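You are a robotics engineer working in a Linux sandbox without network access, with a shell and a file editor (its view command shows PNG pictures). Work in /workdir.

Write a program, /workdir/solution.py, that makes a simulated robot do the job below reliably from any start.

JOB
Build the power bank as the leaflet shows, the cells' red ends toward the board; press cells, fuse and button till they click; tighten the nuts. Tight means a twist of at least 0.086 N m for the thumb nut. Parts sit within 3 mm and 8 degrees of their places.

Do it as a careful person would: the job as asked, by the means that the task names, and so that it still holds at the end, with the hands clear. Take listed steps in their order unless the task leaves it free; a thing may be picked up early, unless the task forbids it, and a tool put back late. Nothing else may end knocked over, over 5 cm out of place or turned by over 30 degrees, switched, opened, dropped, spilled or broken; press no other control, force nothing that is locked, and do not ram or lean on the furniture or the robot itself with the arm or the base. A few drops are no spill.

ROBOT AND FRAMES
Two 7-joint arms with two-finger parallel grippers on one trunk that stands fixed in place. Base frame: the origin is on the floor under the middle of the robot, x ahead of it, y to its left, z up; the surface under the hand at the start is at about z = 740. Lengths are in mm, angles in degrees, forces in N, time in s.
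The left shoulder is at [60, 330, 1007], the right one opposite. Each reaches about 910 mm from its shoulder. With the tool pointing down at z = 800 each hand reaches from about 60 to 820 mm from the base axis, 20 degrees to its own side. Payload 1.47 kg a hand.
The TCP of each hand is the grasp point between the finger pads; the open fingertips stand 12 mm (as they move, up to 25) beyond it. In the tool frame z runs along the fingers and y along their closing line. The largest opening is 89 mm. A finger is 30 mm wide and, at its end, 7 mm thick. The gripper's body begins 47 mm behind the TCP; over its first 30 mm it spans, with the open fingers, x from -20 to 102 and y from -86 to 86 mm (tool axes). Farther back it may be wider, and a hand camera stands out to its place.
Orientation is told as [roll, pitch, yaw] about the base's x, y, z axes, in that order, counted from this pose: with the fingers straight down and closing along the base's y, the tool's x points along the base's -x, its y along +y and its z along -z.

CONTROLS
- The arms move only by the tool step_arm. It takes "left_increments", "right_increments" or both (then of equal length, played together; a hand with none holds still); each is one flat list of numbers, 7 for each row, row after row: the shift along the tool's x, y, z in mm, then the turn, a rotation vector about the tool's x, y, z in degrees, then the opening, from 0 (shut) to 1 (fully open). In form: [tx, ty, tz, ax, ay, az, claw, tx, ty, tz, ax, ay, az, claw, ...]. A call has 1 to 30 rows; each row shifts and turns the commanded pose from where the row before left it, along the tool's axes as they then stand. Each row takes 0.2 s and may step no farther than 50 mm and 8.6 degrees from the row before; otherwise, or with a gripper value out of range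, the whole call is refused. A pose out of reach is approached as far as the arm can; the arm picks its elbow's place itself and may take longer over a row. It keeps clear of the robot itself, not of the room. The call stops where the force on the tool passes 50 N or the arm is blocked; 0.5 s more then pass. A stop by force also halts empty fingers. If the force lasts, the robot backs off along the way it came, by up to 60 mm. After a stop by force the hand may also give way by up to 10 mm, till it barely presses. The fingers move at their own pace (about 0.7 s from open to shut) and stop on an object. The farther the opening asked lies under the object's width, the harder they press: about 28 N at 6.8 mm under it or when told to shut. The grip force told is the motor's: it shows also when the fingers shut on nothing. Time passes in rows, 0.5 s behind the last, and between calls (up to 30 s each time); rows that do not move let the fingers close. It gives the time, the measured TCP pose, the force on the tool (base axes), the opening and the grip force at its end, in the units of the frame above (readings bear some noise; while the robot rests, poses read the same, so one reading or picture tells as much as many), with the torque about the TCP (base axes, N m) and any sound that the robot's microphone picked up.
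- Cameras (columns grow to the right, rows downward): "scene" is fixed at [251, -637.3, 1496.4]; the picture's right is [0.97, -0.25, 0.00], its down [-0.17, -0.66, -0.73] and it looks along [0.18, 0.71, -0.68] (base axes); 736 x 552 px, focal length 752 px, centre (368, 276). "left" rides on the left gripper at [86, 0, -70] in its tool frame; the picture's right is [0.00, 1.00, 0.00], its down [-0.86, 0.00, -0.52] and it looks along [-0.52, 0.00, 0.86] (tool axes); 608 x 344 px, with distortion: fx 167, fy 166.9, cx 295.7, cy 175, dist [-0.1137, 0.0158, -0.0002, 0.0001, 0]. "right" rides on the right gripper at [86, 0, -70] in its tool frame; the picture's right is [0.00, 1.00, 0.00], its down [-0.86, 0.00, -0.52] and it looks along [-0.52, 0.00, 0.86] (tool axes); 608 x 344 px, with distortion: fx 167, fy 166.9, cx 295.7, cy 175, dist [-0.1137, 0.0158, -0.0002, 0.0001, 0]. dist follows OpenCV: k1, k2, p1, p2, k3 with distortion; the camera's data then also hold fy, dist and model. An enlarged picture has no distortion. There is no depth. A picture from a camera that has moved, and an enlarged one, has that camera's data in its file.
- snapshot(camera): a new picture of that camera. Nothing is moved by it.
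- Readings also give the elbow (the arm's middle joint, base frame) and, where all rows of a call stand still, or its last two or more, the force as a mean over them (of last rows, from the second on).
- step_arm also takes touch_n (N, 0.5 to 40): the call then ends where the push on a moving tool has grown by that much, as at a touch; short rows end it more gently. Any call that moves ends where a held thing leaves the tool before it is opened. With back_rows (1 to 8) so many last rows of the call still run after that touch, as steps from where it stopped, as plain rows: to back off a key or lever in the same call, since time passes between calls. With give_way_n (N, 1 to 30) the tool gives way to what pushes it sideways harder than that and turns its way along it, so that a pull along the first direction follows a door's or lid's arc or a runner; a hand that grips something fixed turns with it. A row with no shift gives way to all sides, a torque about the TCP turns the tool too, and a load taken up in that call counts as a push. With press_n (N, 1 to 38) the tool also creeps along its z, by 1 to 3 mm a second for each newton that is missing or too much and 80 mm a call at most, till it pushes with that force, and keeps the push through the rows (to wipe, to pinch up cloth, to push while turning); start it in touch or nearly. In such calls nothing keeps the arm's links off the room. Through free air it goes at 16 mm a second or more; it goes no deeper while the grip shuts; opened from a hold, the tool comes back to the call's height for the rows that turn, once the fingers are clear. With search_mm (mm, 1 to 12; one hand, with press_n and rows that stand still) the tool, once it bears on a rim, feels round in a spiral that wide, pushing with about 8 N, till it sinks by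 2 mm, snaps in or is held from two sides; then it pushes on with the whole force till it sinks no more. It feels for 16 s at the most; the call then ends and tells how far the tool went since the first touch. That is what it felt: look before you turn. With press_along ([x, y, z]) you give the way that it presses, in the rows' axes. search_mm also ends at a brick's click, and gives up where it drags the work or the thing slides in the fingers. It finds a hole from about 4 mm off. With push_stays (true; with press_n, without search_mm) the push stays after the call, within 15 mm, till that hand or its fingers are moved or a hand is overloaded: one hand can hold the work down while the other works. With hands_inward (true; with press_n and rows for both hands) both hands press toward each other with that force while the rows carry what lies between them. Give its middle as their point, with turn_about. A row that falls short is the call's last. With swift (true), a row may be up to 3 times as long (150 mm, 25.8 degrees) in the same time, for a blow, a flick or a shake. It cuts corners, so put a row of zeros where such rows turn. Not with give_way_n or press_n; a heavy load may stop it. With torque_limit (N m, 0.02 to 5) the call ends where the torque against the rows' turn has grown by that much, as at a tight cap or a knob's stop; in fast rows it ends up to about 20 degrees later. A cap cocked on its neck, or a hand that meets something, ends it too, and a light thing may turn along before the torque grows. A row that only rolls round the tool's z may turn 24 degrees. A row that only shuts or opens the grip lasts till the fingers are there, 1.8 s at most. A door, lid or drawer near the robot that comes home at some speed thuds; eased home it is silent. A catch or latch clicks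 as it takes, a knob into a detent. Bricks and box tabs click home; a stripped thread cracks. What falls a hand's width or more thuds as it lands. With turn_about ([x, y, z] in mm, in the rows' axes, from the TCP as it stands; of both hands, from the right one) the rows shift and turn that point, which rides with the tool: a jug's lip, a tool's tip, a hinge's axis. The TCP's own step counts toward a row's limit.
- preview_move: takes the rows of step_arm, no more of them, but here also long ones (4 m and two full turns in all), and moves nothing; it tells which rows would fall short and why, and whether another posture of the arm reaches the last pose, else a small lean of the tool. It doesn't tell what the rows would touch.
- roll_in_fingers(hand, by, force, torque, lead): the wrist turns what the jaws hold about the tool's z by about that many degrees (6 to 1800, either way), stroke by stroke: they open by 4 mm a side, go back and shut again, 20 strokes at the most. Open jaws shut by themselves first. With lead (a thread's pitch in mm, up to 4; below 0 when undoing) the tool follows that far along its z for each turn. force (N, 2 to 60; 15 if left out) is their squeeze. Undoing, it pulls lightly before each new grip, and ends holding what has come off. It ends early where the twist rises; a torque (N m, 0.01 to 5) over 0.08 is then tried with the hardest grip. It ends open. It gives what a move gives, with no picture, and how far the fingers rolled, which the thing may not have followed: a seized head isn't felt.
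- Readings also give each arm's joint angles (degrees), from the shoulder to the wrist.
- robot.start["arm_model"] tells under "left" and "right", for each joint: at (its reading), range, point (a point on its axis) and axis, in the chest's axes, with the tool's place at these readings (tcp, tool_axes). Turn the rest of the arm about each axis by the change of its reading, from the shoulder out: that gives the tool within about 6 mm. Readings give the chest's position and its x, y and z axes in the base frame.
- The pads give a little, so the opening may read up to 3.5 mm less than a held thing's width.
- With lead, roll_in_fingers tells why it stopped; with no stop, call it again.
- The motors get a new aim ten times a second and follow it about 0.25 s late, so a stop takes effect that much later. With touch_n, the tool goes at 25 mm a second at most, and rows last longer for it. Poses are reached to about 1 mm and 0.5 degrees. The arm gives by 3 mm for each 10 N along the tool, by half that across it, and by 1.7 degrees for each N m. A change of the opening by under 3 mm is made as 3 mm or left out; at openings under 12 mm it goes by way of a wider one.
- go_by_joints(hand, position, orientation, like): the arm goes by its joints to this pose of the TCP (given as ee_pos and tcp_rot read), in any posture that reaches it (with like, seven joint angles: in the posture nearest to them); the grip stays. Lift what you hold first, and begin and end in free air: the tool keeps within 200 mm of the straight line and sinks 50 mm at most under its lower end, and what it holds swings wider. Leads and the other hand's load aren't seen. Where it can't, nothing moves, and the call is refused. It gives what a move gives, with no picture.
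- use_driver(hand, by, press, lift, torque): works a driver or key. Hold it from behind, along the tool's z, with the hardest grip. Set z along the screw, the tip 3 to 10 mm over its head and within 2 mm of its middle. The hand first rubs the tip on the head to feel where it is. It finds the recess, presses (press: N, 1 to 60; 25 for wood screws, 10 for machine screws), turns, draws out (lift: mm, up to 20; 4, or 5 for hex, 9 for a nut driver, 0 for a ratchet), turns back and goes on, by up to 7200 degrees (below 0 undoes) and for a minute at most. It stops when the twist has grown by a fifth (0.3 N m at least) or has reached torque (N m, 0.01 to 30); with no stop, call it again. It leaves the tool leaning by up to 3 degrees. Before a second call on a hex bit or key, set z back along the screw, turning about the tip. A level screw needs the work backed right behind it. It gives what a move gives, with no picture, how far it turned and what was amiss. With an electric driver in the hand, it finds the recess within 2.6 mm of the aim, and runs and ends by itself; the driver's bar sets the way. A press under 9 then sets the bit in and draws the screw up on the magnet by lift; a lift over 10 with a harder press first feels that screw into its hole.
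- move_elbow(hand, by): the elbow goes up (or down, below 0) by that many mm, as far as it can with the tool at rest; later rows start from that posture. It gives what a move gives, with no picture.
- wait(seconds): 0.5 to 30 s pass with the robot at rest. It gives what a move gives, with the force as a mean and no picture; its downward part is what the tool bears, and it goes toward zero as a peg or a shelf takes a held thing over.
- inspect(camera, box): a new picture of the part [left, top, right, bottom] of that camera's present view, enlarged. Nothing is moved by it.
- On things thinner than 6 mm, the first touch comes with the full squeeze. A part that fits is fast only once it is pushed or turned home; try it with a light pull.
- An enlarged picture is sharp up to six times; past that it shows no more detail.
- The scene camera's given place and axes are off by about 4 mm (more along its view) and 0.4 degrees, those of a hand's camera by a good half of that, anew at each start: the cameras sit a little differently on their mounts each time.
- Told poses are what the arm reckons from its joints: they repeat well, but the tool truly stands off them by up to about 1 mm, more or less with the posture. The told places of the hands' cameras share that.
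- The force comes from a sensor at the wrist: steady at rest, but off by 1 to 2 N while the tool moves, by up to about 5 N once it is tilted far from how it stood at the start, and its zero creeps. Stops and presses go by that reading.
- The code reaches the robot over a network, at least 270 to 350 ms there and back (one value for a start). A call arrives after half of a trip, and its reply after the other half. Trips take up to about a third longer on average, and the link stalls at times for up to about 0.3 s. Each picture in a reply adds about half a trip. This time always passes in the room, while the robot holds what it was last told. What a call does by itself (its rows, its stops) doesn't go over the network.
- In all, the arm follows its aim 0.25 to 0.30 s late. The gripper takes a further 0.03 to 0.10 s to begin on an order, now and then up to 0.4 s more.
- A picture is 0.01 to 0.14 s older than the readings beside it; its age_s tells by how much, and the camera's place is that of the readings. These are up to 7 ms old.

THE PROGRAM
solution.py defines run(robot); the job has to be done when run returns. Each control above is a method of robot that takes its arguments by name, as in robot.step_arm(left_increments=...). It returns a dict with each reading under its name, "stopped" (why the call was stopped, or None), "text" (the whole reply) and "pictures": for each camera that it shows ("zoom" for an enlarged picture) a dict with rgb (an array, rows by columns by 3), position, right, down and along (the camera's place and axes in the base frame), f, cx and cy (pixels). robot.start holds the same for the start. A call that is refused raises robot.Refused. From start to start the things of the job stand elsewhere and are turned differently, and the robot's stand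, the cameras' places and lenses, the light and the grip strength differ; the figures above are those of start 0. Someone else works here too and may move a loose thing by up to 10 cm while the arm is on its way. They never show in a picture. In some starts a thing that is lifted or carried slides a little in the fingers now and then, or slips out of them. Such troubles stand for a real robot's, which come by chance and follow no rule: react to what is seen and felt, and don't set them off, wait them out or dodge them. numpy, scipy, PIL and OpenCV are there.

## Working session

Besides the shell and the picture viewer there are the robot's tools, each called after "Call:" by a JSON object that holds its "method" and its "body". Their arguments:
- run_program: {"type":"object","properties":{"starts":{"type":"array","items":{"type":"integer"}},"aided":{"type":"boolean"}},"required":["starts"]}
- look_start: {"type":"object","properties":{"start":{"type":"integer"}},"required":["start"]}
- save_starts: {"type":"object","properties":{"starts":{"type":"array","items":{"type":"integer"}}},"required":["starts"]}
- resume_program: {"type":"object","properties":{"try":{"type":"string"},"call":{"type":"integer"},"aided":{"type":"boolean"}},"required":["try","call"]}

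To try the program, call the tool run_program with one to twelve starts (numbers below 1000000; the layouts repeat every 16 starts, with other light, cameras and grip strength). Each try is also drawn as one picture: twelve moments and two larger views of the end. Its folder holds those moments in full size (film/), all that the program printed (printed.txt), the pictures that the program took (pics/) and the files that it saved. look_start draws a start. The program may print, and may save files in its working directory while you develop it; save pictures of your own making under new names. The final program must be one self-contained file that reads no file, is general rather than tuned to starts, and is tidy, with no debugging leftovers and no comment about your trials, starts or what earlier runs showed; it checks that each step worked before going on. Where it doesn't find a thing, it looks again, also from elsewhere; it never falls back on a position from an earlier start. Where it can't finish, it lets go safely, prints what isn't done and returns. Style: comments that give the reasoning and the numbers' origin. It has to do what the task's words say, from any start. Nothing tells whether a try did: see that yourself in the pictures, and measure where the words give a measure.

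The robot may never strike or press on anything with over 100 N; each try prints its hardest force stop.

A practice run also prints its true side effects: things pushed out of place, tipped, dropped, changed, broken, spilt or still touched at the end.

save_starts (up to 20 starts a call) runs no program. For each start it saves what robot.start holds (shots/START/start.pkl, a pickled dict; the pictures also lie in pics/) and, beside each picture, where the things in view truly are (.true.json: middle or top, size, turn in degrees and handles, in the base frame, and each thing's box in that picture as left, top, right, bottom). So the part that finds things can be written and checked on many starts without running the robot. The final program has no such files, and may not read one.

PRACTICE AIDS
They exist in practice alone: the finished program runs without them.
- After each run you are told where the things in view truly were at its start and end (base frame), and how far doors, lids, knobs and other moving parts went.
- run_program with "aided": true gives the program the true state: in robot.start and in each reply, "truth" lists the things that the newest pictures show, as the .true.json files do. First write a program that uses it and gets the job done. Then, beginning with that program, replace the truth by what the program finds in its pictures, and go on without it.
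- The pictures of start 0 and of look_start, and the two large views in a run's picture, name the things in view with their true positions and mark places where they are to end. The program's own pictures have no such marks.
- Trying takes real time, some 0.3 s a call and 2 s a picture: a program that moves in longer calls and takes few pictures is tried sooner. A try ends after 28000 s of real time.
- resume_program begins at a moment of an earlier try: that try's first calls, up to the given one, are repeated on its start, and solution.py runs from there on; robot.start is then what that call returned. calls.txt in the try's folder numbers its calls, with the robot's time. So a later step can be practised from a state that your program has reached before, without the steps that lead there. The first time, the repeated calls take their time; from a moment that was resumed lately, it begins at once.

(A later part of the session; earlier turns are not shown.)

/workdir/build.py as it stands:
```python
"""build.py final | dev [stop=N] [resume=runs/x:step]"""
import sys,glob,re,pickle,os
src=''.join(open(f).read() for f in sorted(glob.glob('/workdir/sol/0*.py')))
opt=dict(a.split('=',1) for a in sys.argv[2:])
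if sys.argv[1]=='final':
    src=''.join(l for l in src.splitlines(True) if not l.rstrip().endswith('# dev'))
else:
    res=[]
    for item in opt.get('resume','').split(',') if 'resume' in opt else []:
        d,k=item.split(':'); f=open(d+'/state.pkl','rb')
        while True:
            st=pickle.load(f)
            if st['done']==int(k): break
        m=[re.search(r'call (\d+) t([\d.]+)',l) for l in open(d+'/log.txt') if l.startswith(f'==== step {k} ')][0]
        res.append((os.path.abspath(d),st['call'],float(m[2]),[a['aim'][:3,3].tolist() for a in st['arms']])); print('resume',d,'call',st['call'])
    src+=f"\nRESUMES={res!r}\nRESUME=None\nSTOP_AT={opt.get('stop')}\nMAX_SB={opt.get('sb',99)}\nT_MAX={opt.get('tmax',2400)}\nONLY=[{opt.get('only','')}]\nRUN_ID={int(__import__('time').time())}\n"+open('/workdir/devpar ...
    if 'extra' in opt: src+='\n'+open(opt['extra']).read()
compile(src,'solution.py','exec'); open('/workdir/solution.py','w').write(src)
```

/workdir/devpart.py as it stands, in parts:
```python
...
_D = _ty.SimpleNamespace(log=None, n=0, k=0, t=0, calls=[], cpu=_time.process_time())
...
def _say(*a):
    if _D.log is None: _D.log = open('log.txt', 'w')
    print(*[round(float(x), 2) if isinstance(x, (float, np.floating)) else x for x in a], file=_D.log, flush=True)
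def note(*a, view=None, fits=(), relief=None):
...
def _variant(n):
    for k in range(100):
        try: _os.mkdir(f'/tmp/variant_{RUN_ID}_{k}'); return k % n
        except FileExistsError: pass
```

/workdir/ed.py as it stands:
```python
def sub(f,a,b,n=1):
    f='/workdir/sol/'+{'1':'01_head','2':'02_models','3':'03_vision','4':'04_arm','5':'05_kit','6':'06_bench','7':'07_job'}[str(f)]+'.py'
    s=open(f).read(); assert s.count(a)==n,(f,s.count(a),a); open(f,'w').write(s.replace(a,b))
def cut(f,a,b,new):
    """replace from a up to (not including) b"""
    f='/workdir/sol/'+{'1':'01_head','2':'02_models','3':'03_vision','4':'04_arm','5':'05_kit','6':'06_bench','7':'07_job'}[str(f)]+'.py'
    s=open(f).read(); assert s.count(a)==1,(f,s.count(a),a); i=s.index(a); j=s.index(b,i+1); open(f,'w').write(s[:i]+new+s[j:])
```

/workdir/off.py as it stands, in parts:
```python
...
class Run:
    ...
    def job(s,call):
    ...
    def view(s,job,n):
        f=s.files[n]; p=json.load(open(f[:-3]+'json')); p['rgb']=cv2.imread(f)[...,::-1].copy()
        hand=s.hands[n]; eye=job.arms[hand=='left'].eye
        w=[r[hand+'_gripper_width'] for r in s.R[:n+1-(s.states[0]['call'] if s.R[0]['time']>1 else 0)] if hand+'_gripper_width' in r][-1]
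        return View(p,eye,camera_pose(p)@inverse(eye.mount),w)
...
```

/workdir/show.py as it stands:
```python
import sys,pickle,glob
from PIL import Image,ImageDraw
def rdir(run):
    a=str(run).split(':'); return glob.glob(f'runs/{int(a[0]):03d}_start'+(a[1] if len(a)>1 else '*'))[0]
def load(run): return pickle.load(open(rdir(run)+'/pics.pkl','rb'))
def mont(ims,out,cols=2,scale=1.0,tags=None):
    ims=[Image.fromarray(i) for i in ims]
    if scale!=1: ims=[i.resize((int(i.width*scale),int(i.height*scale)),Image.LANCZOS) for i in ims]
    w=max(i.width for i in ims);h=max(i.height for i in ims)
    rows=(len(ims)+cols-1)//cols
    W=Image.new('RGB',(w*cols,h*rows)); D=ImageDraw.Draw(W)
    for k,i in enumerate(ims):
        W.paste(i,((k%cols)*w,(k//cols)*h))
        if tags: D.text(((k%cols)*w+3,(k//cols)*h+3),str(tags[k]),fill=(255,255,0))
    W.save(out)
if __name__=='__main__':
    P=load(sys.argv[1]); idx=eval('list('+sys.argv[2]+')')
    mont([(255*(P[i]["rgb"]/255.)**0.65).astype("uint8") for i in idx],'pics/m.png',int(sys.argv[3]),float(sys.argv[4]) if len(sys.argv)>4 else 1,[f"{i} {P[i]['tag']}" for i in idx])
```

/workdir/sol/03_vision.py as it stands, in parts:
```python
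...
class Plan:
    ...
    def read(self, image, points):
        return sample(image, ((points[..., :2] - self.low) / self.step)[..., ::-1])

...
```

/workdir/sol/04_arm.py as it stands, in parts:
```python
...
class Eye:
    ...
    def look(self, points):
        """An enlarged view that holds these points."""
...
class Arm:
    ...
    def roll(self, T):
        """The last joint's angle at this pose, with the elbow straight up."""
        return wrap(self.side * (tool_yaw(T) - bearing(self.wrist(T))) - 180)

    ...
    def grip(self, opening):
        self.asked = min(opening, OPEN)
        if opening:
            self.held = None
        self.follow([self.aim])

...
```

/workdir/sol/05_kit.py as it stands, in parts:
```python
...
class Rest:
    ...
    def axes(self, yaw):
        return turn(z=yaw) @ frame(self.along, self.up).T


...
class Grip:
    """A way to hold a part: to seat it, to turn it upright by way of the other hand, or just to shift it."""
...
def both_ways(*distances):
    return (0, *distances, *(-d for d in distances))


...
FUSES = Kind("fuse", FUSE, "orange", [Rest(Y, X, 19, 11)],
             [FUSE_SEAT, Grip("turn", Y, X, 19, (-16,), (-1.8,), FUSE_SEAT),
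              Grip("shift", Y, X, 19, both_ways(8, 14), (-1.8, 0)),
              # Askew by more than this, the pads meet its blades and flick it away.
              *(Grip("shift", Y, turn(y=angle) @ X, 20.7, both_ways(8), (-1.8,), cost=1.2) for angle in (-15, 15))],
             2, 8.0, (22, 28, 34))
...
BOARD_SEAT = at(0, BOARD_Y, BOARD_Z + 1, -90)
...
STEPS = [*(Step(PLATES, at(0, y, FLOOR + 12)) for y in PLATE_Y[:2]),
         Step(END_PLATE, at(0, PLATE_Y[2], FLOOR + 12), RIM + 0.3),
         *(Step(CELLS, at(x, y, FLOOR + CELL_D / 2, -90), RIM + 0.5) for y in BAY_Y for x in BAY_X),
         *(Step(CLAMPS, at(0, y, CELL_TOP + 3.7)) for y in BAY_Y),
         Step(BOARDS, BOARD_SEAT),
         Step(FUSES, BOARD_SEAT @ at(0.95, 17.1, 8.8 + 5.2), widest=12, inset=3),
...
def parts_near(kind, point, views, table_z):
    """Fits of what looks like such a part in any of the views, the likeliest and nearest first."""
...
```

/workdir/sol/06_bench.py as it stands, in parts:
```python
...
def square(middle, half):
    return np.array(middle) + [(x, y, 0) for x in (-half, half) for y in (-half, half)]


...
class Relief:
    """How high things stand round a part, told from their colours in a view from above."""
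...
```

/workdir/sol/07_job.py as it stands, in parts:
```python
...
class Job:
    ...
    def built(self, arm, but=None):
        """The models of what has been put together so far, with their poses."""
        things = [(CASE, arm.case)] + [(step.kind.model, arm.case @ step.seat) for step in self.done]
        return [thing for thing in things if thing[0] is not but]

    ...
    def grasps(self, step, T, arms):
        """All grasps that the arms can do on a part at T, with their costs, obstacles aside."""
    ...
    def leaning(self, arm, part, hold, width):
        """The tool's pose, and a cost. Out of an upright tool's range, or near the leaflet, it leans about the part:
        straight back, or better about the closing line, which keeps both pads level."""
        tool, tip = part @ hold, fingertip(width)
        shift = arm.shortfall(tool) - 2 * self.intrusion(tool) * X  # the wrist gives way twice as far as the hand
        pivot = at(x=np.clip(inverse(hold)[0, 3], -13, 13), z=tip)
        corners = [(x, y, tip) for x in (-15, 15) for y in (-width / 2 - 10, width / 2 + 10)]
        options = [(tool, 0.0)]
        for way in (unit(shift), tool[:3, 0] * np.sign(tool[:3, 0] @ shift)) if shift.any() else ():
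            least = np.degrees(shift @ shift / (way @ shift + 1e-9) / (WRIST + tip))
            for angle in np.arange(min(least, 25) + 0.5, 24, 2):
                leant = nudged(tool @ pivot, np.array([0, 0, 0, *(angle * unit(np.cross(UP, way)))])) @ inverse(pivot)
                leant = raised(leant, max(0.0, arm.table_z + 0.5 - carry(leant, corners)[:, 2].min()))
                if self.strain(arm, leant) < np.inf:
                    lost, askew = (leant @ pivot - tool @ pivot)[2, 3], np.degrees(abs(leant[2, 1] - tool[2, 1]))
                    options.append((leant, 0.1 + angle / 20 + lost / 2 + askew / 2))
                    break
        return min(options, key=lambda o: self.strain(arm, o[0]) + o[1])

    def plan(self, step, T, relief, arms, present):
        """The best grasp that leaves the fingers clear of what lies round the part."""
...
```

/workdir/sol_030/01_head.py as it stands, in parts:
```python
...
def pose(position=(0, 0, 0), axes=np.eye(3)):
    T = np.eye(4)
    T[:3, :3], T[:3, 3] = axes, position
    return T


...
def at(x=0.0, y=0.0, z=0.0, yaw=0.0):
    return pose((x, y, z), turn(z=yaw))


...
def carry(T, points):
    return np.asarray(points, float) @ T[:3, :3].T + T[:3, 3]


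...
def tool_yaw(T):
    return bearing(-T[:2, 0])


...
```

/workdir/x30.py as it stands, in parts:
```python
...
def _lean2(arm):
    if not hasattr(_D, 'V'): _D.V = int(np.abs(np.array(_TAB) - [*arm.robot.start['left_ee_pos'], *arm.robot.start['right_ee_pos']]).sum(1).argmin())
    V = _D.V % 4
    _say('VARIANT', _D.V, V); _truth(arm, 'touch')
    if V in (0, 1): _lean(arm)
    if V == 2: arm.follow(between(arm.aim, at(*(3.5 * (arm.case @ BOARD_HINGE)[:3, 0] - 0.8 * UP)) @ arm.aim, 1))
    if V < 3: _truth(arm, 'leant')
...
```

```bash
cd /workdir; cat > t29.py <<'E'
from off import *
def tilt(T): return np.degrees(np.arccos(-T[2,2])), np.degrees(np.arcsin(T[2,1]))
for run,looks,pt in [('30:38',(80,82),(736,-58)),('30:42',(90,92),(705,-182))]:
    r=Run(run); job=r.job(looks[0]); job.done=[]; views=[r.view(job,n) for n in looks]; arm=job.arms[r.hands[looks[0]]=='left']
    fit=next(parts_near(FUSES,np.array([*pt,740.]),views,arm.table_z)); T=fit.pose
    t=time.time()
    g=job.plan(STEPS[10],T,Relief(views[0],FUSES,T,job.bench,arm.table_z,job.built(arm)),job.arms,arm)
    print(run,fit.match,g.arm.hand,g.grip.use,g.grip.width,'cost %.2f'%g.cost,g.tool[:3,3],'yaw %.0f roll %.0f'%(tool_yaw(g.tool),g.arm.roll(g.tool)),np.round(tilt(g.tool),1),'%.1fs'%(time.time()-t))
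    for g in sorted(job.grasps(STEPS[10],T,job.arms),key=lambda g:g.cost)[:6]:
        print('    ',g.arm.hand,g.grip.use,g.grip.width,'cost %.2f'%g.cost,g.tool[:3,3],'yaw %.0f roll %.0f'%(tool_yaw(g.tool),g.arm.roll(g.tool)),np.round(tilt(g.tool),1))
    for p in [pt,(pt[0]+15,pt[1]+20),(pt[0]+25,0)]:
        row=[]
        for yaw in range(0,180,15):
            P=pose((*p,742.6),FUSES.rests[0].axes(yaw))
            gs=sorted(job.grasps(STEPS[10],P,job.arms),key=lambda g:g.cost)
            row.append('none' if not gs else '%s%s%.1f(%.0f,%.0f)'%(gs[0].grip.use[0],'k' if gs[0].grip.width>20 else '',gs[0].cost,*np.abs(tilt(gs[0].tool))))
        print(p,*row)
E
python3 t29.py
```

```text
30:38 0.6178383525908997 right shift 19 cost 5.32 [735.03 -56.54 766.61] yaw -116 roll -44 [8.1 0. ] 0.3s
     right shift 19 cost 5.32 [735.03 -56.54 766.61] yaw -116 roll -44 [8.1 0. ]
     right shift 19 cost 5.64 [738.2  -50.1  767.52] yaw -116 roll -44 [9.7 0. ]
     right shift 19 cost 5.74 [735.03 -56.54 766.61] yaw 64 roll 136 [ 8.1 -0. ]
     right shift 19 cost 5.88 [731.83 -63.02 766.27] yaw -116 roll -44 [6.4 0. ]
     right shift 19 cost 5.90 [740.57 -45.31 767.14] yaw -116 roll -44 [10.9  0. ]
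     right shift 19 cost 5.92 [735.03 -56.54 766.61] yaw -116 roll -44 [8.1 0. ]
(736, -58) s6.1(18,0) sk7.5(18,0) s6.5(23,0) s6.1(17,0) s5.6(9,0) s5.5(7,0) s5.2(11,0) s5.3(12,0) s5.2(11,0) s5.0(7,0) s5.1(7,0) s5.2(9,0)
(751, -38) sk10.9(22,0) sk9.5(23,0) s7.7(23,0) s7.8(20,0) s6.5(20,0) s6.0(13,0) s6.9(11,0) s7.0(10,0) s7.0(23,0) s6.6(19,0) s6.0(16,0) sk7.6(21,0)
(761, 0) s18.6(22,21) sk17.6(18,12) s9.8(24,0) s8.1(23,0) sk8.4(24,0) s6.7(24,0) s7.6(19,0) s7.0(24,0) sk8.8(24,0) s7.8(23,0) s9.4(24,0) sk17.1(18,12)
30:42 0.5752373554174448 right shift 19 cost 5.90 [ 701.2  -182.61  765.78] yaw 25 roll 168 [ 0. -0.] 0.1s
     right shift 19 cost 5.90 [ 701.2  -182.61  765.78] yaw 25 roll 168 [ 0. -0.]
     right shift 19 cost 6.15 [ 699.97 -183.19  769.3 ] yaw -155 roll -14 [20.5  0. ]
     right shift 19 cost 6.20 [ 701.2  -182.61  767.58] yaw 25 roll 168 [ 0. -0.]
     right shift 19 cost 6.28 [ 693.96 -186.01  765.78] yaw 25 roll 168 [ 0. -0.]
     right shift 19 cost 6.30 [ 703.98 -181.31  770.65] yaw -155 roll -14 [23.1  0. ]
     right shift 19 cost 6.32 [ 708.44 -179.22  765.78] yaw 25 roll 168 [ 0. -0.]
(705, -182) s9.6(8,8) sk8.9(19,0) sk6.3(1,0) t0.7(0,0) t0.8(0,0) t1.9(0,0) t2.0(0,0) s6.1(22,0) t2.0(0,0) t0.9(0,0) sk6.5(1,0) sk8.7(19,0)
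(720, -162) s15.9(17,17) s15.5(15,14) sk11.2(22,0) s7.6(10,0) t0.8(0,0) t1.9(0,0) t2.0(0,0) sk7.5(3,0) t2.0(0,0) s7.7(10,0) sk11.0(22,0) s15.4(15,14)
(730, 0) none none none s19.1(24,14) s14.8(14,11) s7.7(10,0) s7.8(9,0) s7.6(10,0) s15.5(15,11) s19.2(24,14) none none
```

```bash
cd /workdir; cat > e34.py <<'E'
from ed import *
sub(5,'''              Grip("shift", Y, X, 19, both_ways(8, 14), (-1.8, 0)),
''','''              Grip("shift", Y, X, 19, both_ways(8, 14), (-1.8,)), Grip("shift", Y, X, 19, both_ways(8, 14), (0,), cost=2),
''')
sub(7,"0.1 + angle / 20 + lost / 2 + askew / 2","0.1 + angle / 20 + lost + askew / 2")
sub(7,"arm.table_z + 0.5 - carry(leant, corners)","arm.table_z + 0.2 - carry(leant, corners)")
E
python3 e34.py; python3 t29.py | cut -c1-220
cat > x31.py <<'E'
_TAB=[]
def _truth(arm, tag):
    v = arm.eye.look(square(carry(arm.case @ BOARD_SEAT, (0, 0, 10)), 35))
    note('pic ' + tag, view=v)
    for t in _D.last.get('truth', []):
        if any(k in str(t.get('name')) for k in ('fuse', 'board')): _say('  TRUTH', tag, {k: v for k, v in t.items() if k not in ('box', 'size', 'handles')})
_OFFS=[(-1.5,0),(1.5,0),(0,1.2),(0,-1.2),(-1,-1),(1,1),(-2,0),(0,0),(-1,1),(1,-1),(2.2,0),(0,0)]
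_look_in = Job.look_in
def _li(self, arm, step, S):
    T = _look_in(self, arm, step, S)
    if step.kind is FUSES and not hasattr(_D, 'V'):
        _D.V = _variant(12); _say('VARIANT', _D.V, _OFFS[_D.V])
        return at(*_OFFS[_D.V]) @ T
    return T
Job.look_in = _li
_sf = Job.start_fuse
def _sf2(arm):
    _truth(arm, 'touch'); r = _sf(arm); _truth(arm, f'started {r}'); return r
Job.start_fuse = staticmethod(_sf2)
E
grep -n "_variant" devpart.py | head -2; python3 - <<'E'
import pickle,glob
for s in (28,29): 
    d=glob.glob(f'/workdir/runs/030_start{s}')[0]; print([l for l in open(d+'/log.txt') if 'VARIANT' in l])
E
```

```text
30:38 0.6178383525908997 right shift 19 cost 5.80 [740.57 -45.31 766.84] yaw -116 roll -44 [10.9  0. ] 0.2s
     right shift 19 cost 5.80 [740.57 -45.31 766.84] yaw -116 roll -44 [10.9  0. ]
     right shift 19 cost 6.22 [740.57 -45.31 766.84] yaw 64 roll 136 [10.9 -0. ]
     right shift 19 cost 6.24 [738.2  -50.1  766.62] yaw -116 roll -44 [9.7 0. ]
     right shift 19 cost 6.66 [738.2  -50.1  766.62] yaw 64 roll 136 [ 9.7 -0. ]
     right shift 19 cost 6.69 [735.03 -56.54 766.31] yaw -116 roll -44 [8.1 0. ]
     right shift 19 cost 6.89 [735.03 -56.54 766.31] yaw -116 roll -44 [8.1 0. ]
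(736, -58) s6.3(21,0) sk7.6(18,0) s6.4(24,0) s6.3(21,0) s5.7(10,0) s5.5(7,0) s5.3(3,0) s5.8(4,0) s5.3(3,0) s5.0(7,0) s5.1(7,0) s5.4(11,0)
(751, -38) sk14.3(22,0) sk12.0(23,0) sk10.4(20,0) s8.0(23,0) s6.5(21,0) s6.2(14,0) s7.0(13,0) s7.1(12,0) s7.8(21,0) s7.1(13,0) s6.3(24,0) sk7.9(21,0)
(761, 0) s22.7(22,21) sk21.9(18,12) sk10.9(24,0) s9.7(24,0) sk8.8(24,0) s7.6(24,0) s7.7(20,0) s7.8(20,0) sk9.1(17,0) s8.8(24,0) sk10.0(24,0) sk21.0(18,12)
30:42 0.5752373554174448 right shift 19 cost 5.90 [ 701.2  -182.61  765.78] yaw 25 roll 168 [ 0. -0.] 0.1s
     right shift 19 cost 5.90 [ 701.2  -182.61  765.78] yaw 25 roll 168 [ 0. -0.]
     right shift 19 cost 6.28 [ 693.96 -186.01  765.78] yaw 25 roll 168 [ 0. -0.]
     right shift 19 cost 6.32 [ 708.44 -179.22  765.78] yaw 25 roll 168 [ 0. -0.]
     right shift 19 cost 6.39 [ 703.78 -181.4   769.24] yaw -155 roll -14 [23.5  0. ]
     right shift 19 cost 6.57 [ 688.52 -188.56  765.78] yaw 25 roll 168 [ 0. -0.]
     right shift 20.7 cost 6.98 [ 701.2  -182.61  765.79] yaw 40 roll 153 [ 0. -0.]
(705, -182) s10.4(8,8) sk10.5(5,5) sk6.3(1,0) t0.7(0,0) t0.8(0,0) t1.9(0,0) t2.0(0,0) sk7.1(0,0) t2.0(0,0) t0.9(0,0) sk6.5(1,0) sk10.4(5,5)
(720, -162) s19.2(17,17) s19.2(15,14) s14.9(10,9) s9.7(5,4) t0.8(0,0) t1.9(0,0) t2.0(0,0) sk7.5(0,0) t2.0(0,0) s9.8(5,4) s14.8(10,9) s19.1(15,14)
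(730, 0) none none none s26.3(24,15) s19.3(15,11) s10.4(10,0) s9.9(8,0) s10.2(10,0) sk20.1(17,10) s26.4(24,14) none none
95:def _variant(n):
['VARIANT 9 1\n', 'VARIANT 9 1\n', 'VARIANT 9 1\n', 'VARIANT 9 1\n']
['VARIANT 10 2\n', 'VARIANT 10 2\n']
```

```bash
cd /workdir; python3 - <<'E'
s=open('x31.py').read(); tab=open('x30.py').readline()
s=s.replace("_TAB=[]\n",tab)
s=s.replace("_OFFS=[(-1.5,0),(1.5,0),(0,1.2),(0,-1.2),(-1,-1),(1,1),(-2,0),(0,0),(-1,1),(1,-1),(2.2,0),(0,0)]","_OFFS=[(-1.8,0),(1.5,0),(0,1.3),(0,-1.3),(-1.2,-1.2),(0,0),(1,1),(0,0),(0,0),(0,0),(0,0),(0,0)]")
s=s.replace("_D.V = _variant(12)","_D.V = int(np.abs(np.array(_TAB) - [*arm.robot.start['left_ee_pos'], *arm.robot.start['right_ee_pos']]).sum(1).argmin())")
open('x31.py','w').write(s)
E
python3 build.py dev only=9,10 extra=x31.py tmax=480 sb=6
```

```text
(no output)
```

Call:
{"method": "run_program", "body": {"starts": [27,28,29,31,32,33,34,36,37,38,39,42], "aided": true}}

```text
start 27: the program ran to its end; ended at 251 s after 110 calls; force stops 0; side effects: none; picture: runs/031_start27/film.png
truly, at the start (base frame, mm): contact plate middle [328.0, 185.0, 755.0], turned -90.0 degrees; contact plate middle [328.0, 145.0, 755.0], turned -90.0 degrees; contact plate middle [328.0, 105.0, 755.0], turned -90.0 degrees; cell clamp middle [382.0, -5.0, 744.0], turned 17.0 degrees; cell clamp middle [271.0, 249.0, 744.0], turned 18.0 degrees; circuit board middle [560.0, -64.0, 750.0], turned 97.0 degrees; clear cover middle [573.0, 105.0, 756.0], turned -90.0 degrees; blue cell middle [413.0, 276.0, 754.0], turned -95.0 degrees; blue cell middle [312.0, 262.0, 749.0], turned 50.0 degrees; blue cell middle [582.0, 330.0, 749.0], turned 175.0 degrees; blue cell middle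 [609.0, 285.0, 749.0], turned 1.0 degrees; orange fuse middle [298.0, 53.0, 743.0], turned 81.0 degrees; red button cap middle [442.0, -78.0, 746.0], turned -69.0 degrees; thumb nut middle [356.0, 60.0, 745.0], turned 104.0 degrees; thumb nut middle [589.0, -131.0, 745.0], turned 155.0 degrees; thumb nut middle [533.0, 134.0, 745.0], turned 172.0 degrees
truly, at the end (base frame, mm): contact plate middle [328.0, 185.0, 755.0], turned -90.0 degrees; contact plate middle [328.0, 145.0, 755.0], turned -90.0 degrees; contact plate middle [328.0, 105.0, 755.0], turned -90.0 degrees; cell clamp middle [382.0, -5.0, 744.0], turned 17.0 degrees; cell clamp middle [271.0, 249.0, 744.0], turned 18.0 degrees; circuit board middle [459.0, 30.0, 764.0], turned -90.0 degrees; clear cover middle [573.0, 105.0, 756.0], turned -90.0 degrees; blue cell middle [413.0, 276.0, 754.0], turned -95.0 degrees; blue cell middle [312.0, 262.0, 749.0], turned 50.0 degrees; blue cell middle [582.0, 330.0, 749.0], turned 175.0 degrees; blue cell middle [609.0, 285.0, 749.0], turned 1.0 degrees; orange fuse middle [475.0, 30.0, 767.0], turned -90.0 degrees; red button cap middle [442.0, -78.0, 746.0], turned -69.0 degrees; thumb nut middle [356.0, 60.0, 745.0], turned 104.0 degrees; thumb nut middle [589.0, -131.0, 745.0], turned 155.0 degrees; thumb nut middle [533.0, 134.0, 745.0], turned 172.0 degrees
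The power bank is built.

start 28: the program ran to its end; ended at 486 s after 212 calls; force stops 0; side effects: none; picture: runs/031_start28/film.png
truly, at the start (base frame, mm): contact plate middle [278.0, 85.0, 755.0], turned -90.0 degrees; contact plate middle [278.0, 45.0, 755.0], turned -90.0 degrees; contact plate middle [278.0, 5.0, 755.0], turned -90.0 degrees; cell clamp middle [598.0, 10.0, 744.0], turned -127.0 degrees; cell clamp middle [379.0, -205.0, 744.0], turned 156.0 degrees; circuit board middle [311.0, -84.0, 750.0], turned -124.0 degrees; clear cover middle [523.0, 5.0, 756.0], turned -90.0 degrees; blue cell middle [582.0, 122.0, 749.0], turned -85.0 degrees; blue cell middle [335.0, -172.0, 749.0], turned -89.0 degrees; blue cell middle [303.0, 145.0, 752.0], turned -82.0 degrees; blue cell middle [242.0, 224.0, 749.0], turned -68.0 degrees; orange fuse middle [452.0, -226.0, 743.0], turned -113.0 degrees; red button cap middle [617.0, -44.0, 746.0], turned 179.0 degrees; thumb nut middle [214.0, -37.0, 745.0], turned 122.0 degrees; thumb nut middle [242.0, 159.0, 745.0], turned -151.0 degrees; thumb nut middle [237.0, -169.0, 745.0], turned 164.0 degrees
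truly, at the end (base frame, mm): contact plate middle [278.0, 85.0, 755.0], turned -90.0 degrees; contact plate middle [278.0, 45.0, 755.0], turned -90.0 degrees; contact plate middle [278.0, 5.0, 755.0], turned -90.0 degrees; cell clamp middle [598.0, 10.0, 744.0], turned -127.0 degrees; cell clamp middle [379.0, -205.0, 744.0], turned 156.0 degrees; circuit board middle [512.0, 182.0, 750.0], turned -112.0 degrees; clear cover middle [523.0, 5.0, 756.0], turned -90.0 degrees; blue cell middle [582.0, 122.0, 749.0], turned -85.0 degrees; blue cell middle [335.0, -172.0, 749.0], turned -89.0 degrees; blue cell middle [303.0, 145.0, 752.0], turned -82.0 degrees; blue cell middle [242.0, 224.0, 749.0], turned -68.0 degrees; orange fuse middle [527.0, 176.0, 752.0], turned -112.0 degrees; red button cap middle [617.0, -44.0, 746.0], turned 179.0 degrees; thumb nut middle [214.0, -37.0, 745.0], turned 122.0 degrees; thumb nut middle [242.0, 159.0, 745.0], turned -151.0 degrees; thumb nut middle [237.0, -169.0, 745.0], turned 164.0 degrees
fuse: it did not click
fuse: the second hand met something
fuse: it is no longer where it was
fuse: the fingers did not close on it as they should
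Stopped: dev: time.
Not done: fuse.

start 29: the program ran to its end; ended at 394 s after 188 calls; force stops 0; side effects: none; picture: runs/031_start29/film.png
truly, at the start (base frame, mm): contact plate middle [428.0, 35.0, 755.0], turned -90.0 degrees; contact plate middle [428.0, -5.0, 755.0], turned -90.0 degrees; contact plate middle [428.0, -45.0, 755.0], turned -90.0 degrees; cell clamp middle [620.0, 83.0, 744.0], turned 158.0 degrees; cell clamp middle [487.0, -41.0, 744.0], turned -167.0 degrees; circuit board middle [572.0, -241.0, 750.0], turned -96.0 degrees; clear cover middle [673.0, -45.0, 756.0], turned -90.0 degrees; blue cell middle [374.0, 122.0, 749.0], turned 66.0 degrees; blue cell middle [368.0, 14.0, 749.0], turned 98.0 degrees; blue cell middle [671.0, 154.0, 749.0], turned -117.0 degrees; blue cell middle [755.0, 4.0, 749.0], turned -107.0 degrees; orange fuse middle [609.0, -24.0, 745.0], turned 45.0 degrees; red button cap middle [744.0, -88.0, 746.0], turned -104.0 degrees; thumb nut middle [693.0, -296.0, 745.0], turned 168.0 degrees; thumb nut middle [632.0, -199.0, 745.0], turned -155.0 degrees; thumb nut middle [434.0, -122.0, 745.0], turned 43.0 degrees
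truly, at the end (base frame, mm): contact plate middle [428.0, 35.0, 755.0], turned -90.0 degrees; contact plate middle [428.0, -5.0, 755.0], turned -90.0 degrees; contact plate middle [428.0, -45.0, 755.0], turned -90.0 degrees; cell clamp middle [620.0, 83.0, 744.0], turned 158.0 degrees; cell clamp middle [487.0, -41.0, 744.0], turned -167.0 degrees; circuit board middle [558.0, -120.0, 764.0], turned -90.0 degrees; clear cover middle [673.0, -45.0, 756.0], turned -90.0 degrees; blue cell middle [374.0, 122.0, 749.0], turned 66.0 degrees; blue cell middle [368.0, 14.0, 749.0], turned 98.0 degrees; blue cell middle [671.0, 154.0, 749.0], turned -117.0 degrees; blue cell middle [755.0, 4.0, 749.0], turned -107.0 degrees; orange fuse middle [575.0, -121.0, 766.0], turned -90.0 degrees; red button cap middle [744.0, -88.0, 746.0], turned -104.0 degrees; thumb nut middle [693.0, -296.0, 745.0], turned 168.0 degrees; thumb nut middle [632.0, -199.0, 745.0], turned -155.0 degrees; thumb nut middle [434.0, -122.0, 745.0], turned 43.0 degrees
fuse: the fingers met something on the way down
fuse: the fingers met something on the way down
fuse: the fingers met something on the way down
fuse: it did not click
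The power bank is built.

start 31: the program ran to its end; ended at 353 s after 154 calls; force stops 0; side effects: none; picture: runs/031_start31/film.png
truly, at the start (base frame, mm): contact plate middle [278.0, 185.0, 755.0], turned -90.0 degrees; contact plate middle [278.0, 145.0, 755.0], turned -90.0 degrees; contact plate middle [278.0, 105.0, 755.0], turned -90.0 degrees; cell clamp middle [406.0, -83.0, 744.0], turned -111.0 degrees; cell clamp middle [242.0, -119.0, 744.0], turned -70.0 degrees; circuit board middle [596.0, 44.0, 750.0], turned 21.0 degrees; clear cover middle [523.0, 105.0, 756.0], turned -90.0 degrees; blue cell middle [228.0, 125.0, 749.0], turned -89.0 degrees; blue cell middle [235.0, 277.0, 749.0], turned 53.0 degrees; blue cell middle [459.0, 283.0, 754.0], turned -93.0 degrees; blue cell middle [529.0, 284.0, 749.0], turned 39.0 degrees; orange fuse middle [335.0, -133.0, 743.0], turned -154.0 degrees; red button cap middle [353.0, 12.0, 746.0], turned -26.0 degrees; thumb nut middle [238.0, 22.0, 745.0], turned 31.0 degrees; thumb nut middle [355.0, 94.0, 745.0], turned -93.0 degrees; thumb nut middle [609.0, -63.0, 745.0], turned -70.0 degrees
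truly, at the end (base frame, mm): contact plate middle [278.0, 185.0, 755.0], turned -90.0 degrees; contact plate middle [278.0, 145.0, 755.0], turned -90.0 degrees; contact plate middle [278.0, 105.0, 755.0], turned -90.0 degrees; cell clamp middle [406.0, -83.0, 744.0], turned -111.0 degrees; cell clamp middle [242.0, -119.0, 744.0], turned -70.0 degrees; circuit board middle [409.0, 30.0, 764.0], turned -90.0 degrees; clear cover middle [523.0, 105.0, 756.0], turned -90.0 degrees; blue cell middle [228.0, 125.0, 749.0], turned -89.0 degrees; blue cell middle [235.0, 277.0, 749.0], turned 53.0 degrees; blue cell middle [459.0, 283.0, 754.0], turned -93.0 degrees; blue cell middle [529.0, 284.0, 749.0], turned 39.0 degrees; orange fuse middle [425.0, 30.0, 766.0], turned -90.0 degrees; red button cap middle [353.0, 12.0, 746.0], turned -26.0 degrees; thumb nut middle [238.0, 22.0, 745.0], turned 31.0 degrees; thumb nut middle [355.0, 94.0, 745.0], turned -93.0 degrees; thumb nut middle [609.0, -63.0, 745.0], turned -70.0 degrees
fuse: it did not click
The power bank is built.

start 32: the program ran to its end; ended at 349 s after 152 calls; force stops 0; side effects: none; picture: runs/031_start32/film.png
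truly, at the start (base frame, mm): contact plate middle [278.0, 135.0, 755.0], turned -90.0 degrees; contact plate middle [278.0, 95.0, 755.0], turned -90.0 degrees; contact plate middle [278.0, 55.0, 755.0], turned -90.0 degrees; cell clamp middle [468.0, 178.0, 744.0], turned 154.0 degrees; cell clamp middle [499.0, -167.0, 744.0], turned 146.0 degrees; circuit board middle [386.0, -135.0, 750.0], turned -142.0 degrees; clear cover middle [523.0, 55.0, 756.0], turned -90.0 degrees; blue cell middle [610.0, 182.0, 749.0], turned -16.0 degrees; blue cell middle [385.0, 272.0, 754.0], turned 108.0 degrees; blue cell middle [224.0, 212.0, 749.0], turned 52.0 degrees; blue cell middle [308.0, 184.0, 749.0], turned -11.0 degrees; orange fuse middle [493.0, -107.0, 743.0], turned -41.0 degrees; red button cap middle [345.0, 64.0, 747.0], turned 132.0 degrees; thumb nut middle [320.0, -108.0, 745.0], turned 75.0 degrees; thumb nut middle [264.0, -138.0, 745.0], turned -120.0 degrees; thumb nut middle [262.0, -61.0, 745.0], turned -178.0 degrees
truly, at the end (base frame, mm): contact plate middle [278.0, 135.0, 755.0], turned -90.0 degrees; contact plate middle [278.0, 95.0, 755.0], turned -90.0 degrees; contact plate middle [278.0, 55.0, 755.0], turned -90.0 degrees; cell clamp middle [468.0, 178.0, 744.0], turned 154.0 degrees; cell clamp middle [499.0, -167.0, 744.0], turned 146.0 degrees; circuit board middle [407.0, -19.0, 764.0], turned -90.0 degrees; clear cover middle [523.0, 55.0, 756.0], turned -90.0 degrees; blue cell middle [610.0, 182.0, 749.0], turned -16.0 degrees; blue cell middle [385.0, 272.0, 754.0], turned 108.0 degrees; blue cell middle [224.0, 212.0, 749.0], turned 52.0 degrees; blue cell middle [308.0, 184.0, 749.0], turned -11.0 degrees; orange fuse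 middle [424.0, -20.0, 766.0], turned -90.0 degrees; red button cap middle [345.0, 64.0, 747.0], turned 132.0 degrees; thumb nut middle [320.0, -108.0, 745.0], turned 75.0 degrees; thumb nut middle [264.0, -138.0, 745.0], turned -120.0 degrees; thumb nut middle [262.0, -61.0, 745.0], turned -178.0 degrees
fuse: it did not click
The power bank is built.

start 33: the program ran to its end; ended at 252 s after 104 calls; force stops 0; side effects: none; picture: runs/031_start33/film.png
truly, at the start (base frame, mm): contact plate middle [428.0, -15.0, 755.0], turned -90.0 degrees; contact plate middle [428.0, -55.0, 755.0], turned -90.0 degrees; contact plate middle [428.0, -95.0, 755.0], turned -90.0 degrees; cell clamp middle [468.0, -259.0, 744.0], turned 123.0 degrees; cell clamp middle [355.0, -194.0, 744.0], turned 7.0 degrees; circuit board middle [747.0, -258.0, 750.0], turned 26.0 degrees; clear cover middle [673.0, -95.0, 756.0], turned -90.0 degrees; blue cell middle [693.0, 92.0, 749.0], turned 99.0 degrees; blue cell middle [490.0, -55.0, 749.0], turned 80.0 degrees; blue cell middle [530.0, 53.0, 751.0], turned -154.0 degrees; blue cell middle [384.0, 110.0, 749.0], turned -78.0 degrees; orange fuse middle [630.0, -92.0, 743.0], turned 87.0 degrees; red button cap middle [550.0, -305.0, 746.0], turned -113.0 degrees; thumb nut middle [649.0, -225.0, 745.0], turned 90.0 degrees; thumb nut middle [620.0, -340.0, 745.0], turned -78.0 degrees; thumb nut middle [355.0, 0.0, 745.0], turned -25.0 degrees
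truly, at the end (base frame, mm): contact plate middle [428.0, -15.0, 755.0], turned -90.0 degrees; contact plate middle [428.0, -55.0, 755.0], turned -90.0 degrees; contact plate middle [428.0, -95.0, 755.0], turned -90.0 degrees; cell clamp middle [468.0, -259.0, 744.0], turned 123.0 degrees; cell clamp middle [355.0, -194.0, 744.0], turned 7.0 degrees; circuit board middle [557.0, -170.0, 764.0], turned -90.0 degrees; clear cover middle [673.0, -95.0, 756.0], turned -90.0 degrees; blue cell middle [693.0, 92.0, 749.0], turned 99.0 degrees; blue cell middle [490.0, -55.0, 749.0], turned 80.0 degrees; blue cell middle [530.0, 53.0, 751.0], turned -154.0 degrees; blue cell middle [384.0, 110.0, 749.0], turned -78.0 degrees; orange fuse middle [574.0, -171.0, 767.0], turned -90.0 degrees; red button cap middle [550.0, -305.0, 746.0], turned -113.0 degrees; thumb nut middle [649.0, -225.0, 745.0], turned 90.0 degrees; thumb nut middle [620.0, -340.0, 745.0], turned -78.0 degrees; thumb nut middle [355.0, 0.0, 745.0], turned -25.0 degrees
The power bank is built.

start 34: the program ran to its end; ended at 395 s after 192 calls; force stops 0; side effects: none; picture: runs/031_start34/film.png
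truly, at the start (base frame, mm): contact plate middle [378.0, 85.0, 755.0], turned -90.0 degrees; contact plate middle [378.0, 45.0, 755.0], turned -90.0 degrees; contact plate middle [378.0, 5.0, 755.0], turned -90.0 degrees; cell clamp middle [538.0, -150.0, 744.0], turned -114.0 degrees; cell clamp middle [368.0, -191.0, 744.0], turned 167.0 degrees; circuit board middle [397.0, -118.0, 750.0], turned -30.0 degrees; clear cover middle [623.0, 5.0, 756.0], turned -90.0 degrees; blue cell middle [417.0, 144.0, 749.0], turned 33.0 degrees; blue cell middle [338.0, 211.0, 749.0], turned 18.0 degrees; blue cell middle [309.0, 95.0, 749.0], turned -108.0 degrees; blue cell middle [559.0, 205.0, 754.0], turned -90.0 degrees; orange fuse middle [325.0, -124.0, 743.0], turned 0.0 degrees; red button cap middle [608.0, -229.0, 746.0], turned -78.0 degrees; thumb nut middle [326.0, -221.0, 745.0], turned -25.0 degrees; thumb nut middle [515.0, -213.0, 745.0], turned -137.0 degrees; thumb nut middle [465.0, -243.0, 745.0], turned 91.0 degrees
truly, at the end (base frame, mm): contact plate middle [378.0, 85.0, 755.0], turned -90.0 degrees; contact plate middle [378.0, 45.0, 755.0], turned -90.0 degrees; contact plate middle [378.0, 4.0, 755.0], turned -90.0 degrees; cell clamp middle [538.0, -150.0, 744.0], turned -114.0 degrees; cell clamp middle [368.0, -191.0, 744.0], turned 167.0 degrees; circuit board middle [508.0, -70.0, 764.0], turned -90.0 degrees; clear cover middle [623.0, 5.0, 756.0], turned -90.0 degrees; blue cell middle [417.0, 144.0, 749.0], turned 33.0 degrees; blue cell middle [338.0, 211.0, 749.0], turned 18.0 degrees; blue cell middle [309.0, 95.0, 749.0], turned -108.0 degrees; blue cell middle [559.0, 205.0, 754.0], turned -90.0 degrees; orange fuse middle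 [423.0, -4.0, 743.0], turned 138.0 degrees; red button cap middle [608.0, -229.0, 746.0], turned -78.0 degrees; thumb nut middle [326.0, -221.0, 745.0], turned -25.0 degrees; thumb nut middle [515.0, -213.0, 745.0], turned -137.0 degrees; thumb nut middle [465.0, -243.0, 745.0], turned 91.0 degrees
fuse: it slipped out of the fingers
fuse: it slipped out of the fingers
fuse: the fingers met something on the way down
fuse: the fingers met something on the way down
fuse: the fingers met something on the way down
fuse: the fingers met something on the way down
fuse: the fingers met something on the way down
Stopped: dev: too many setbacks.
Not done: fuse.

start 36: the program ran to its end; ended at 397 s after 174 calls; force stops 0; side effects: none; picture: runs/031_start36/film.png
truly, at the start (base frame, mm): contact plate middle [278.0, 35.0, 755.0], turned -90.0 degrees; contact plate middle [278.0, -5.0, 755.0], turned -90.0 degrees; contact plate middle [278.0, -45.0, 755.0], turned -90.0 degrees; cell clamp middle [423.0, -217.0, 744.0], turned 65.0 degrees; cell clamp middle [262.0, -150.0, 744.0], turned -5.0 degrees; circuit board middle [612.0, -193.0, 750.0], turned 39.0 degrees; clear cover middle [523.0, -45.0, 756.0], turned -90.0 degrees; blue cell middle [251.0, 93.0, 749.0], turned 178.0 degrees; blue cell middle [247.0, -236.0, 749.0], turned 27.0 degrees; blue cell middle [413.0, 155.0, 754.0], turned -90.0 degrees; blue cell middle [526.0, 130.0, 749.0], turned -51.0 degrees; orange fuse middle [387.0, -269.0, 743.0], turned 38.0 degrees; red button cap middle [463.0, -77.0, 746.0], turned -58.0 degrees; thumb nut middle [315.0, -225.0, 745.0], turned 150.0 degrees; thumb nut middle [540.0, -168.0, 745.0], turned 121.0 degrees; thumb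 nut middle [615.0, -131.0, 745.0], turned -92.0 degrees
truly, at the end (base frame, mm): contact plate middle [278.0, 35.0, 755.0], turned -90.0 degrees; contact plate middle [278.0, -5.0, 755.0], turned -90.0 degrees; contact plate middle [278.0, -45.0, 755.0], turned -90.0 degrees; cell clamp middle [423.0, -217.0, 744.0], turned 65.0 degrees; cell clamp middle [262.0, -150.0, 744.0], turned -5.0 degrees; circuit board middle [408.0, -120.0, 764.0], turned -90.0 degrees; clear cover middle [523.0, -45.0, 756.0], turned -90.0 degrees; blue cell middle [251.0, 93.0, 749.0], turned 178.0 degrees; blue cell middle [247.0, -236.0, 749.0], turned 27.0 degrees; blue cell middle [413.0, 155.0, 754.0], turned -90.0 degrees; blue cell middle [526.0, 130.0, 749.0], turned -51.0 degrees; orange fuse middle [425.0, -120.0, 767.0], turned -90.0 degrees; red button cap middle [463.0, -77.0, 746.0], turned -58.0 degrees; thumb nut middle [315.0, -225.0, 745.0], turned 150.0 degrees; thumb nut middle [540.0, -168.0, 745.0], turned 121.0 degrees; thumb nut middle [615.0, -131.0, 745.0], turned -92.0 degrees
fuse: it did not click
The power bank is built.

start 37: the program ran to its end; ended at 272 s after 109 calls; force stops 0; side effects: none; picture: runs/031_start37/film.png
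truly, at the start (base frame, mm): contact plate middle [278.0, 135.0, 755.0], turned -90.0 degrees; contact plate middle [278.0, 95.0, 755.0], turned -90.0 degrees; contact plate middle [278.0, 55.0, 755.0], turned -90.0 degrees; cell clamp middle [588.0, 70.0, 744.0], turned 172.0 degrees; cell clamp middle [622.0, -13.0, 744.0], turned 92.0 degrees; circuit board middle [334.0, -156.0, 750.0], turned 110.0 degrees; clear cover middle [523.0, 55.0, 756.0], turned -90.0 degrees; blue cell middle [571.0, 230.0, 749.0], turned -60.0 degrees; blue cell middle [365.0, 255.0, 754.0], turned -90.0 degrees; blue cell middle [413.0, 255.0, 754.0], turned -90.0 degrees; blue cell middle [242.0, 238.0, 749.0], turned -84.0 degrees; orange fuse middle [540.0, -175.0, 743.0], turned 12.0 degrees; red button cap middle [295.0, -29.0, 746.0], turned -42.0 degrees; thumb nut middle [318.0, -80.0, 745.0], turned -86.0 degrees; thumb nut middle [472.0, -1.0, 745.0], turned 137.0 degrees; thumb nut middle [338.0, 121.0, 745.0], turned 88.0 degrees
truly, at the end (base frame, mm): contact plate middle [278.0, 135.0, 755.0], turned -90.0 degrees; contact plate middle [278.0, 95.0, 755.0], turned -90.0 degrees; contact plate middle [278.0, 55.0, 755.0], turned -90.0 degrees; cell clamp middle [588.0, 70.0, 744.0], turned 172.0 degrees; cell clamp middle [622.0, -13.0, 744.0], turned 92.0 degrees; circuit board middle [407.0, -20.0, 764.0], turned -90.0 degrees; clear cover middle [523.0, 55.0, 756.0], turned -90.0 degrees; blue cell middle [571.0, 230.0, 749.0], turned -60.0 degrees; blue cell middle [365.0, 255.0, 754.0], turned -90.0 degrees; blue cell middle [413.0, 255.0, 754.0], turned -90.0 degrees; blue cell middle [242.0, 238.0, 749.0], turned -84.0 degrees; orange fuse middle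 [424.0, -21.0, 767.0], turned -90.0 degrees; red button cap middle [295.0, -29.0, 746.0], turned -42.0 degrees; thumb nut middle [318.0, -80.0, 745.0], turned -86.0 degrees; thumb nut middle [472.0, -1.0, 745.0], turned 137.0 degrees; thumb nut middle [338.0, 121.0, 745.0], turned 88.0 degrees
fuse: it did not click
The power bank is built.

start 38: the program ran to its end; ended at 281 s after 132 calls; force stops 0; side effects: none; picture: runs/031_start38/film.png
truly, at the start (base frame, mm): contact plate middle [428.0, 85.0, 755.0], turned -90.0 degrees; contact plate middle [428.0, 45.0, 755.0], turned -90.0 degrees; contact plate middle [428.0, 5.0, 755.0], turned -90.0 degrees; cell clamp middle [488.0, 122.0, 744.0], turned -116.0 degrees; cell clamp middle [460.0, -66.0, 744.0], turned -110.0 degrees; circuit board middle [487.0, -201.0, 750.0], turned -157.0 degrees; clear cover middle [673.0, 5.0, 756.0], turned -90.0 degrees; blue cell middle [368.0, 137.0, 749.0], turned 86.0 degrees; blue cell middle [488.0, 20.0, 749.0], turned 60.0 degrees; blue cell middle [720.0, 165.0, 749.0], turned 19.0 degrees; blue cell middle [692.0, 222.0, 749.0], turned -156.0 degrees; orange fuse middle [736.0, -58.0, 743.0], turned 154.0 degrees; red button cap middle [696.0, -142.0, 746.0], turned 16.0 degrees; thumb nut middle [663.0, -198.0, 745.0], turned 171.0 degrees; thumb nut middle [555.0, -176.0, 745.0], turned -76.0 degrees; thumb nut middle [619.0, 120.0, 745.0], turned 19.0 degrees
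truly, at the end (base frame, mm): contact plate middle [428.0, 85.0, 755.0], turned -90.0 degrees; contact plate middle [428.0, 45.0, 755.0], turned -90.0 degrees; contact plate middle [428.0, 5.0, 755.0], turned -90.0 degrees; cell clamp middle [488.0, 122.0, 744.0], turned -116.0 degrees; cell clamp middle [460.0, -66.0, 744.0], turned -110.0 degrees; circuit board middle [558.0, -70.0, 764.0], turned -90.0 degrees; clear cover middle [673.0, 5.0, 756.0], turned -90.0 degrees; blue cell middle [368.0, 137.0, 749.0], turned 86.0 degrees; blue cell middle [488.0, 20.0, 749.0], turned 60.0 degrees; blue cell middle [720.0, 165.0, 749.0], turned 19.0 degrees; blue cell middle [692.0, 222.0, 749.0], turned -156.0 degrees; orange fuse middle [575.0, -71.0, 767.0], turned -90.0 degrees; red button cap middle [696.0, -142.0, 746.0], turned 16.0 degrees; thumb nut middle [663.0, -198.0, 745.0], turned 171.0 degrees; thumb nut middle [555.0, -176.0, 745.0], turned -76.0 degrees; thumb nut middle [619.0, 120.0, 745.0], turned 19.0 degrees
The power bank is built.

start 39: the program ran to its end; ended at 416 s after 181 calls; force stops 0; side effects: none; picture: runs/031_start39/film.png
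truly, at the start (base frame, mm): contact plate middle [428.0, 85.0, 755.0], turned -90.0 degrees; contact plate middle [428.0, 45.0, 755.0], turned -90.0 degrees; contact plate middle [428.0, 5.0, 755.0], turned -90.0 degrees; cell clamp middle [390.0, 218.0, 744.0], turned 28.0 degrees; cell clamp middle [499.0, -90.0, 744.0], turned -163.0 degrees; circuit board middle [468.0, -216.0, 750.0], turned -65.0 degrees; clear cover middle [673.0, 5.0, 756.0], turned -90.0 degrees; blue cell middle [394.0, 145.0, 749.0], turned -58.0 degrees; blue cell middle [710.0, 165.0, 749.0], turned 127.0 degrees; blue cell middle [482.0, 103.0, 749.0], turned -97.0 degrees; blue cell middle [615.0, -48.0, 749.0], turned 101.0 degrees; orange fuse middle [411.0, -208.0, 743.0], turned -6.0 degrees; red button cap middle [364.0, 57.0, 746.0], turned 10.0 degrees; thumb nut middle [529.0, -236.0, 745.0], turned 119.0 degrees; thumb nut middle [397.0, -66.0, 745.0], turned -114.0 degrees; thumb nut middle [391.0, -132.0, 745.0], turned -65.0 degrees
truly, at the end (base frame, mm): contact plate middle [428.0, 85.0, 755.0], turned -90.0 degrees; contact plate middle [428.0, 45.0, 755.0], turned -90.0 degrees; contact plate middle [428.0, 5.0, 755.0], turned -90.0 degrees; cell clamp middle [390.0, 218.0, 744.0], turned 28.0 degrees; cell clamp middle [499.0, -90.0, 744.0], turned -163.0 degrees; circuit board middle [557.0, -69.0, 764.0], turned -91.0 degrees; clear cover middle [673.0, 5.0, 756.0], turned -90.0 degrees; blue cell middle [394.0, 145.0, 749.0], turned -58.0 degrees; blue cell middle [710.0, 165.0, 749.0], turned 127.0 degrees; blue cell middle [482.0, 103.0, 749.0], turned -97.0 degrees; blue cell middle [615.0, -48.0, 749.0], turned 101.0 degrees; orange fuse middle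 [574.0, -70.0, 766.0], turned -91.0 degrees; red button cap middle [364.0, 57.0, 746.0], turned 10.0 degrees; thumb nut middle [529.0, -236.0, 745.0], turned 119.0 degrees; thumb nut middle [397.0, -66.0, 745.0], turned -114.0 degrees; thumb nut middle [391.0, -132.0, 745.0], turned -65.0 degrees
fuse: it did not click
fuse: it is no longer where it was
fuse: it is no longer where it was
fuse: it is no longer where it was
The power bank is built.

start 42: the program ran to its end; ended at 260 s after 112 calls; force stops 0; side effects: none; picture: runs/031_start42/film.png
truly, at the start (base frame, mm): contact plate middle [378.0, 85.0, 755.0], turned -90.0 degrees; contact plate middle [378.0, 45.0, 755.0], turned -90.0 degrees; contact plate middle [378.0, 5.0, 755.0], turned -90.0 degrees; cell clamp middle [610.0, -180.0, 744.0], turned 91.0 degrees; cell clamp middle [439.0, 131.0, 744.0], turned 9.0 degrees; circuit board middle [484.0, -192.0, 750.0], turned -79.0 degrees; clear cover middle [623.0, 5.0, 756.0], turned -90.0 degrees; blue cell middle [330.0, -44.0, 749.0], turned -34.0 degrees; blue cell middle [698.0, -22.0, 749.0], turned -101.0 degrees; blue cell middle [343.0, 198.0, 749.0], turned -119.0 degrees; blue cell middle [595.0, 240.0, 752.0], turned -173.0 degrees; orange fuse middle [705.0, -182.0, 743.0], turned -66.0 degrees; red button cap middle [549.0, -162.0, 746.0], turned 143.0 degrees; thumb nut middle [306.0, 73.0, 745.0], turned -45.0 degrees; thumb nut middle [357.0, -126.0, 745.0], turned 171.0 degrees; thumb nut middle [590.0, -146.0, 745.0], turned 36.0 degrees
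truly, at the end (base frame, mm): contact plate middle [378.0, 85.0, 755.0], turned -90.0 degrees; contact plate middle [378.0, 45.0, 755.0], turned -90.0 degrees; contact plate middle [378.0, 5.0, 755.0], turned -90.0 degrees; cell clamp middle [610.0, -180.0, 744.0], turned 91.0 degrees; cell clamp middle [439.0, 131.0, 744.0], turned 9.0 degrees; circuit board middle [508.0, -70.0, 764.0], turned -90.0 degrees; clear cover middle [623.0, 5.0, 756.0], turned -90.0 degrees; blue cell middle [330.0, -44.0, 749.0], turned -34.0 degrees; blue cell middle [698.0, -22.0, 749.0], turned -101.0 degrees; blue cell middle [343.0, 198.0, 749.0], turned -119.0 degrees; blue cell middle [595.0, 240.0, 752.0], turned -173.0 degrees; orange fuse middle [525.0, -71.0, 766.0], turned -90.0 degrees; red button cap middle [549.0, -162.0, 746.0], turned 143.0 degrees; thumb nut middle [306.0, 73.0, 745.0], turned -45.0 degrees; thumb nut middle [357.0, -126.0, 745.0], turned 171.0 degrees; thumb nut middle [590.0, -146.0, 745.0], turned 36.0 degrees
The power bank is built.
```

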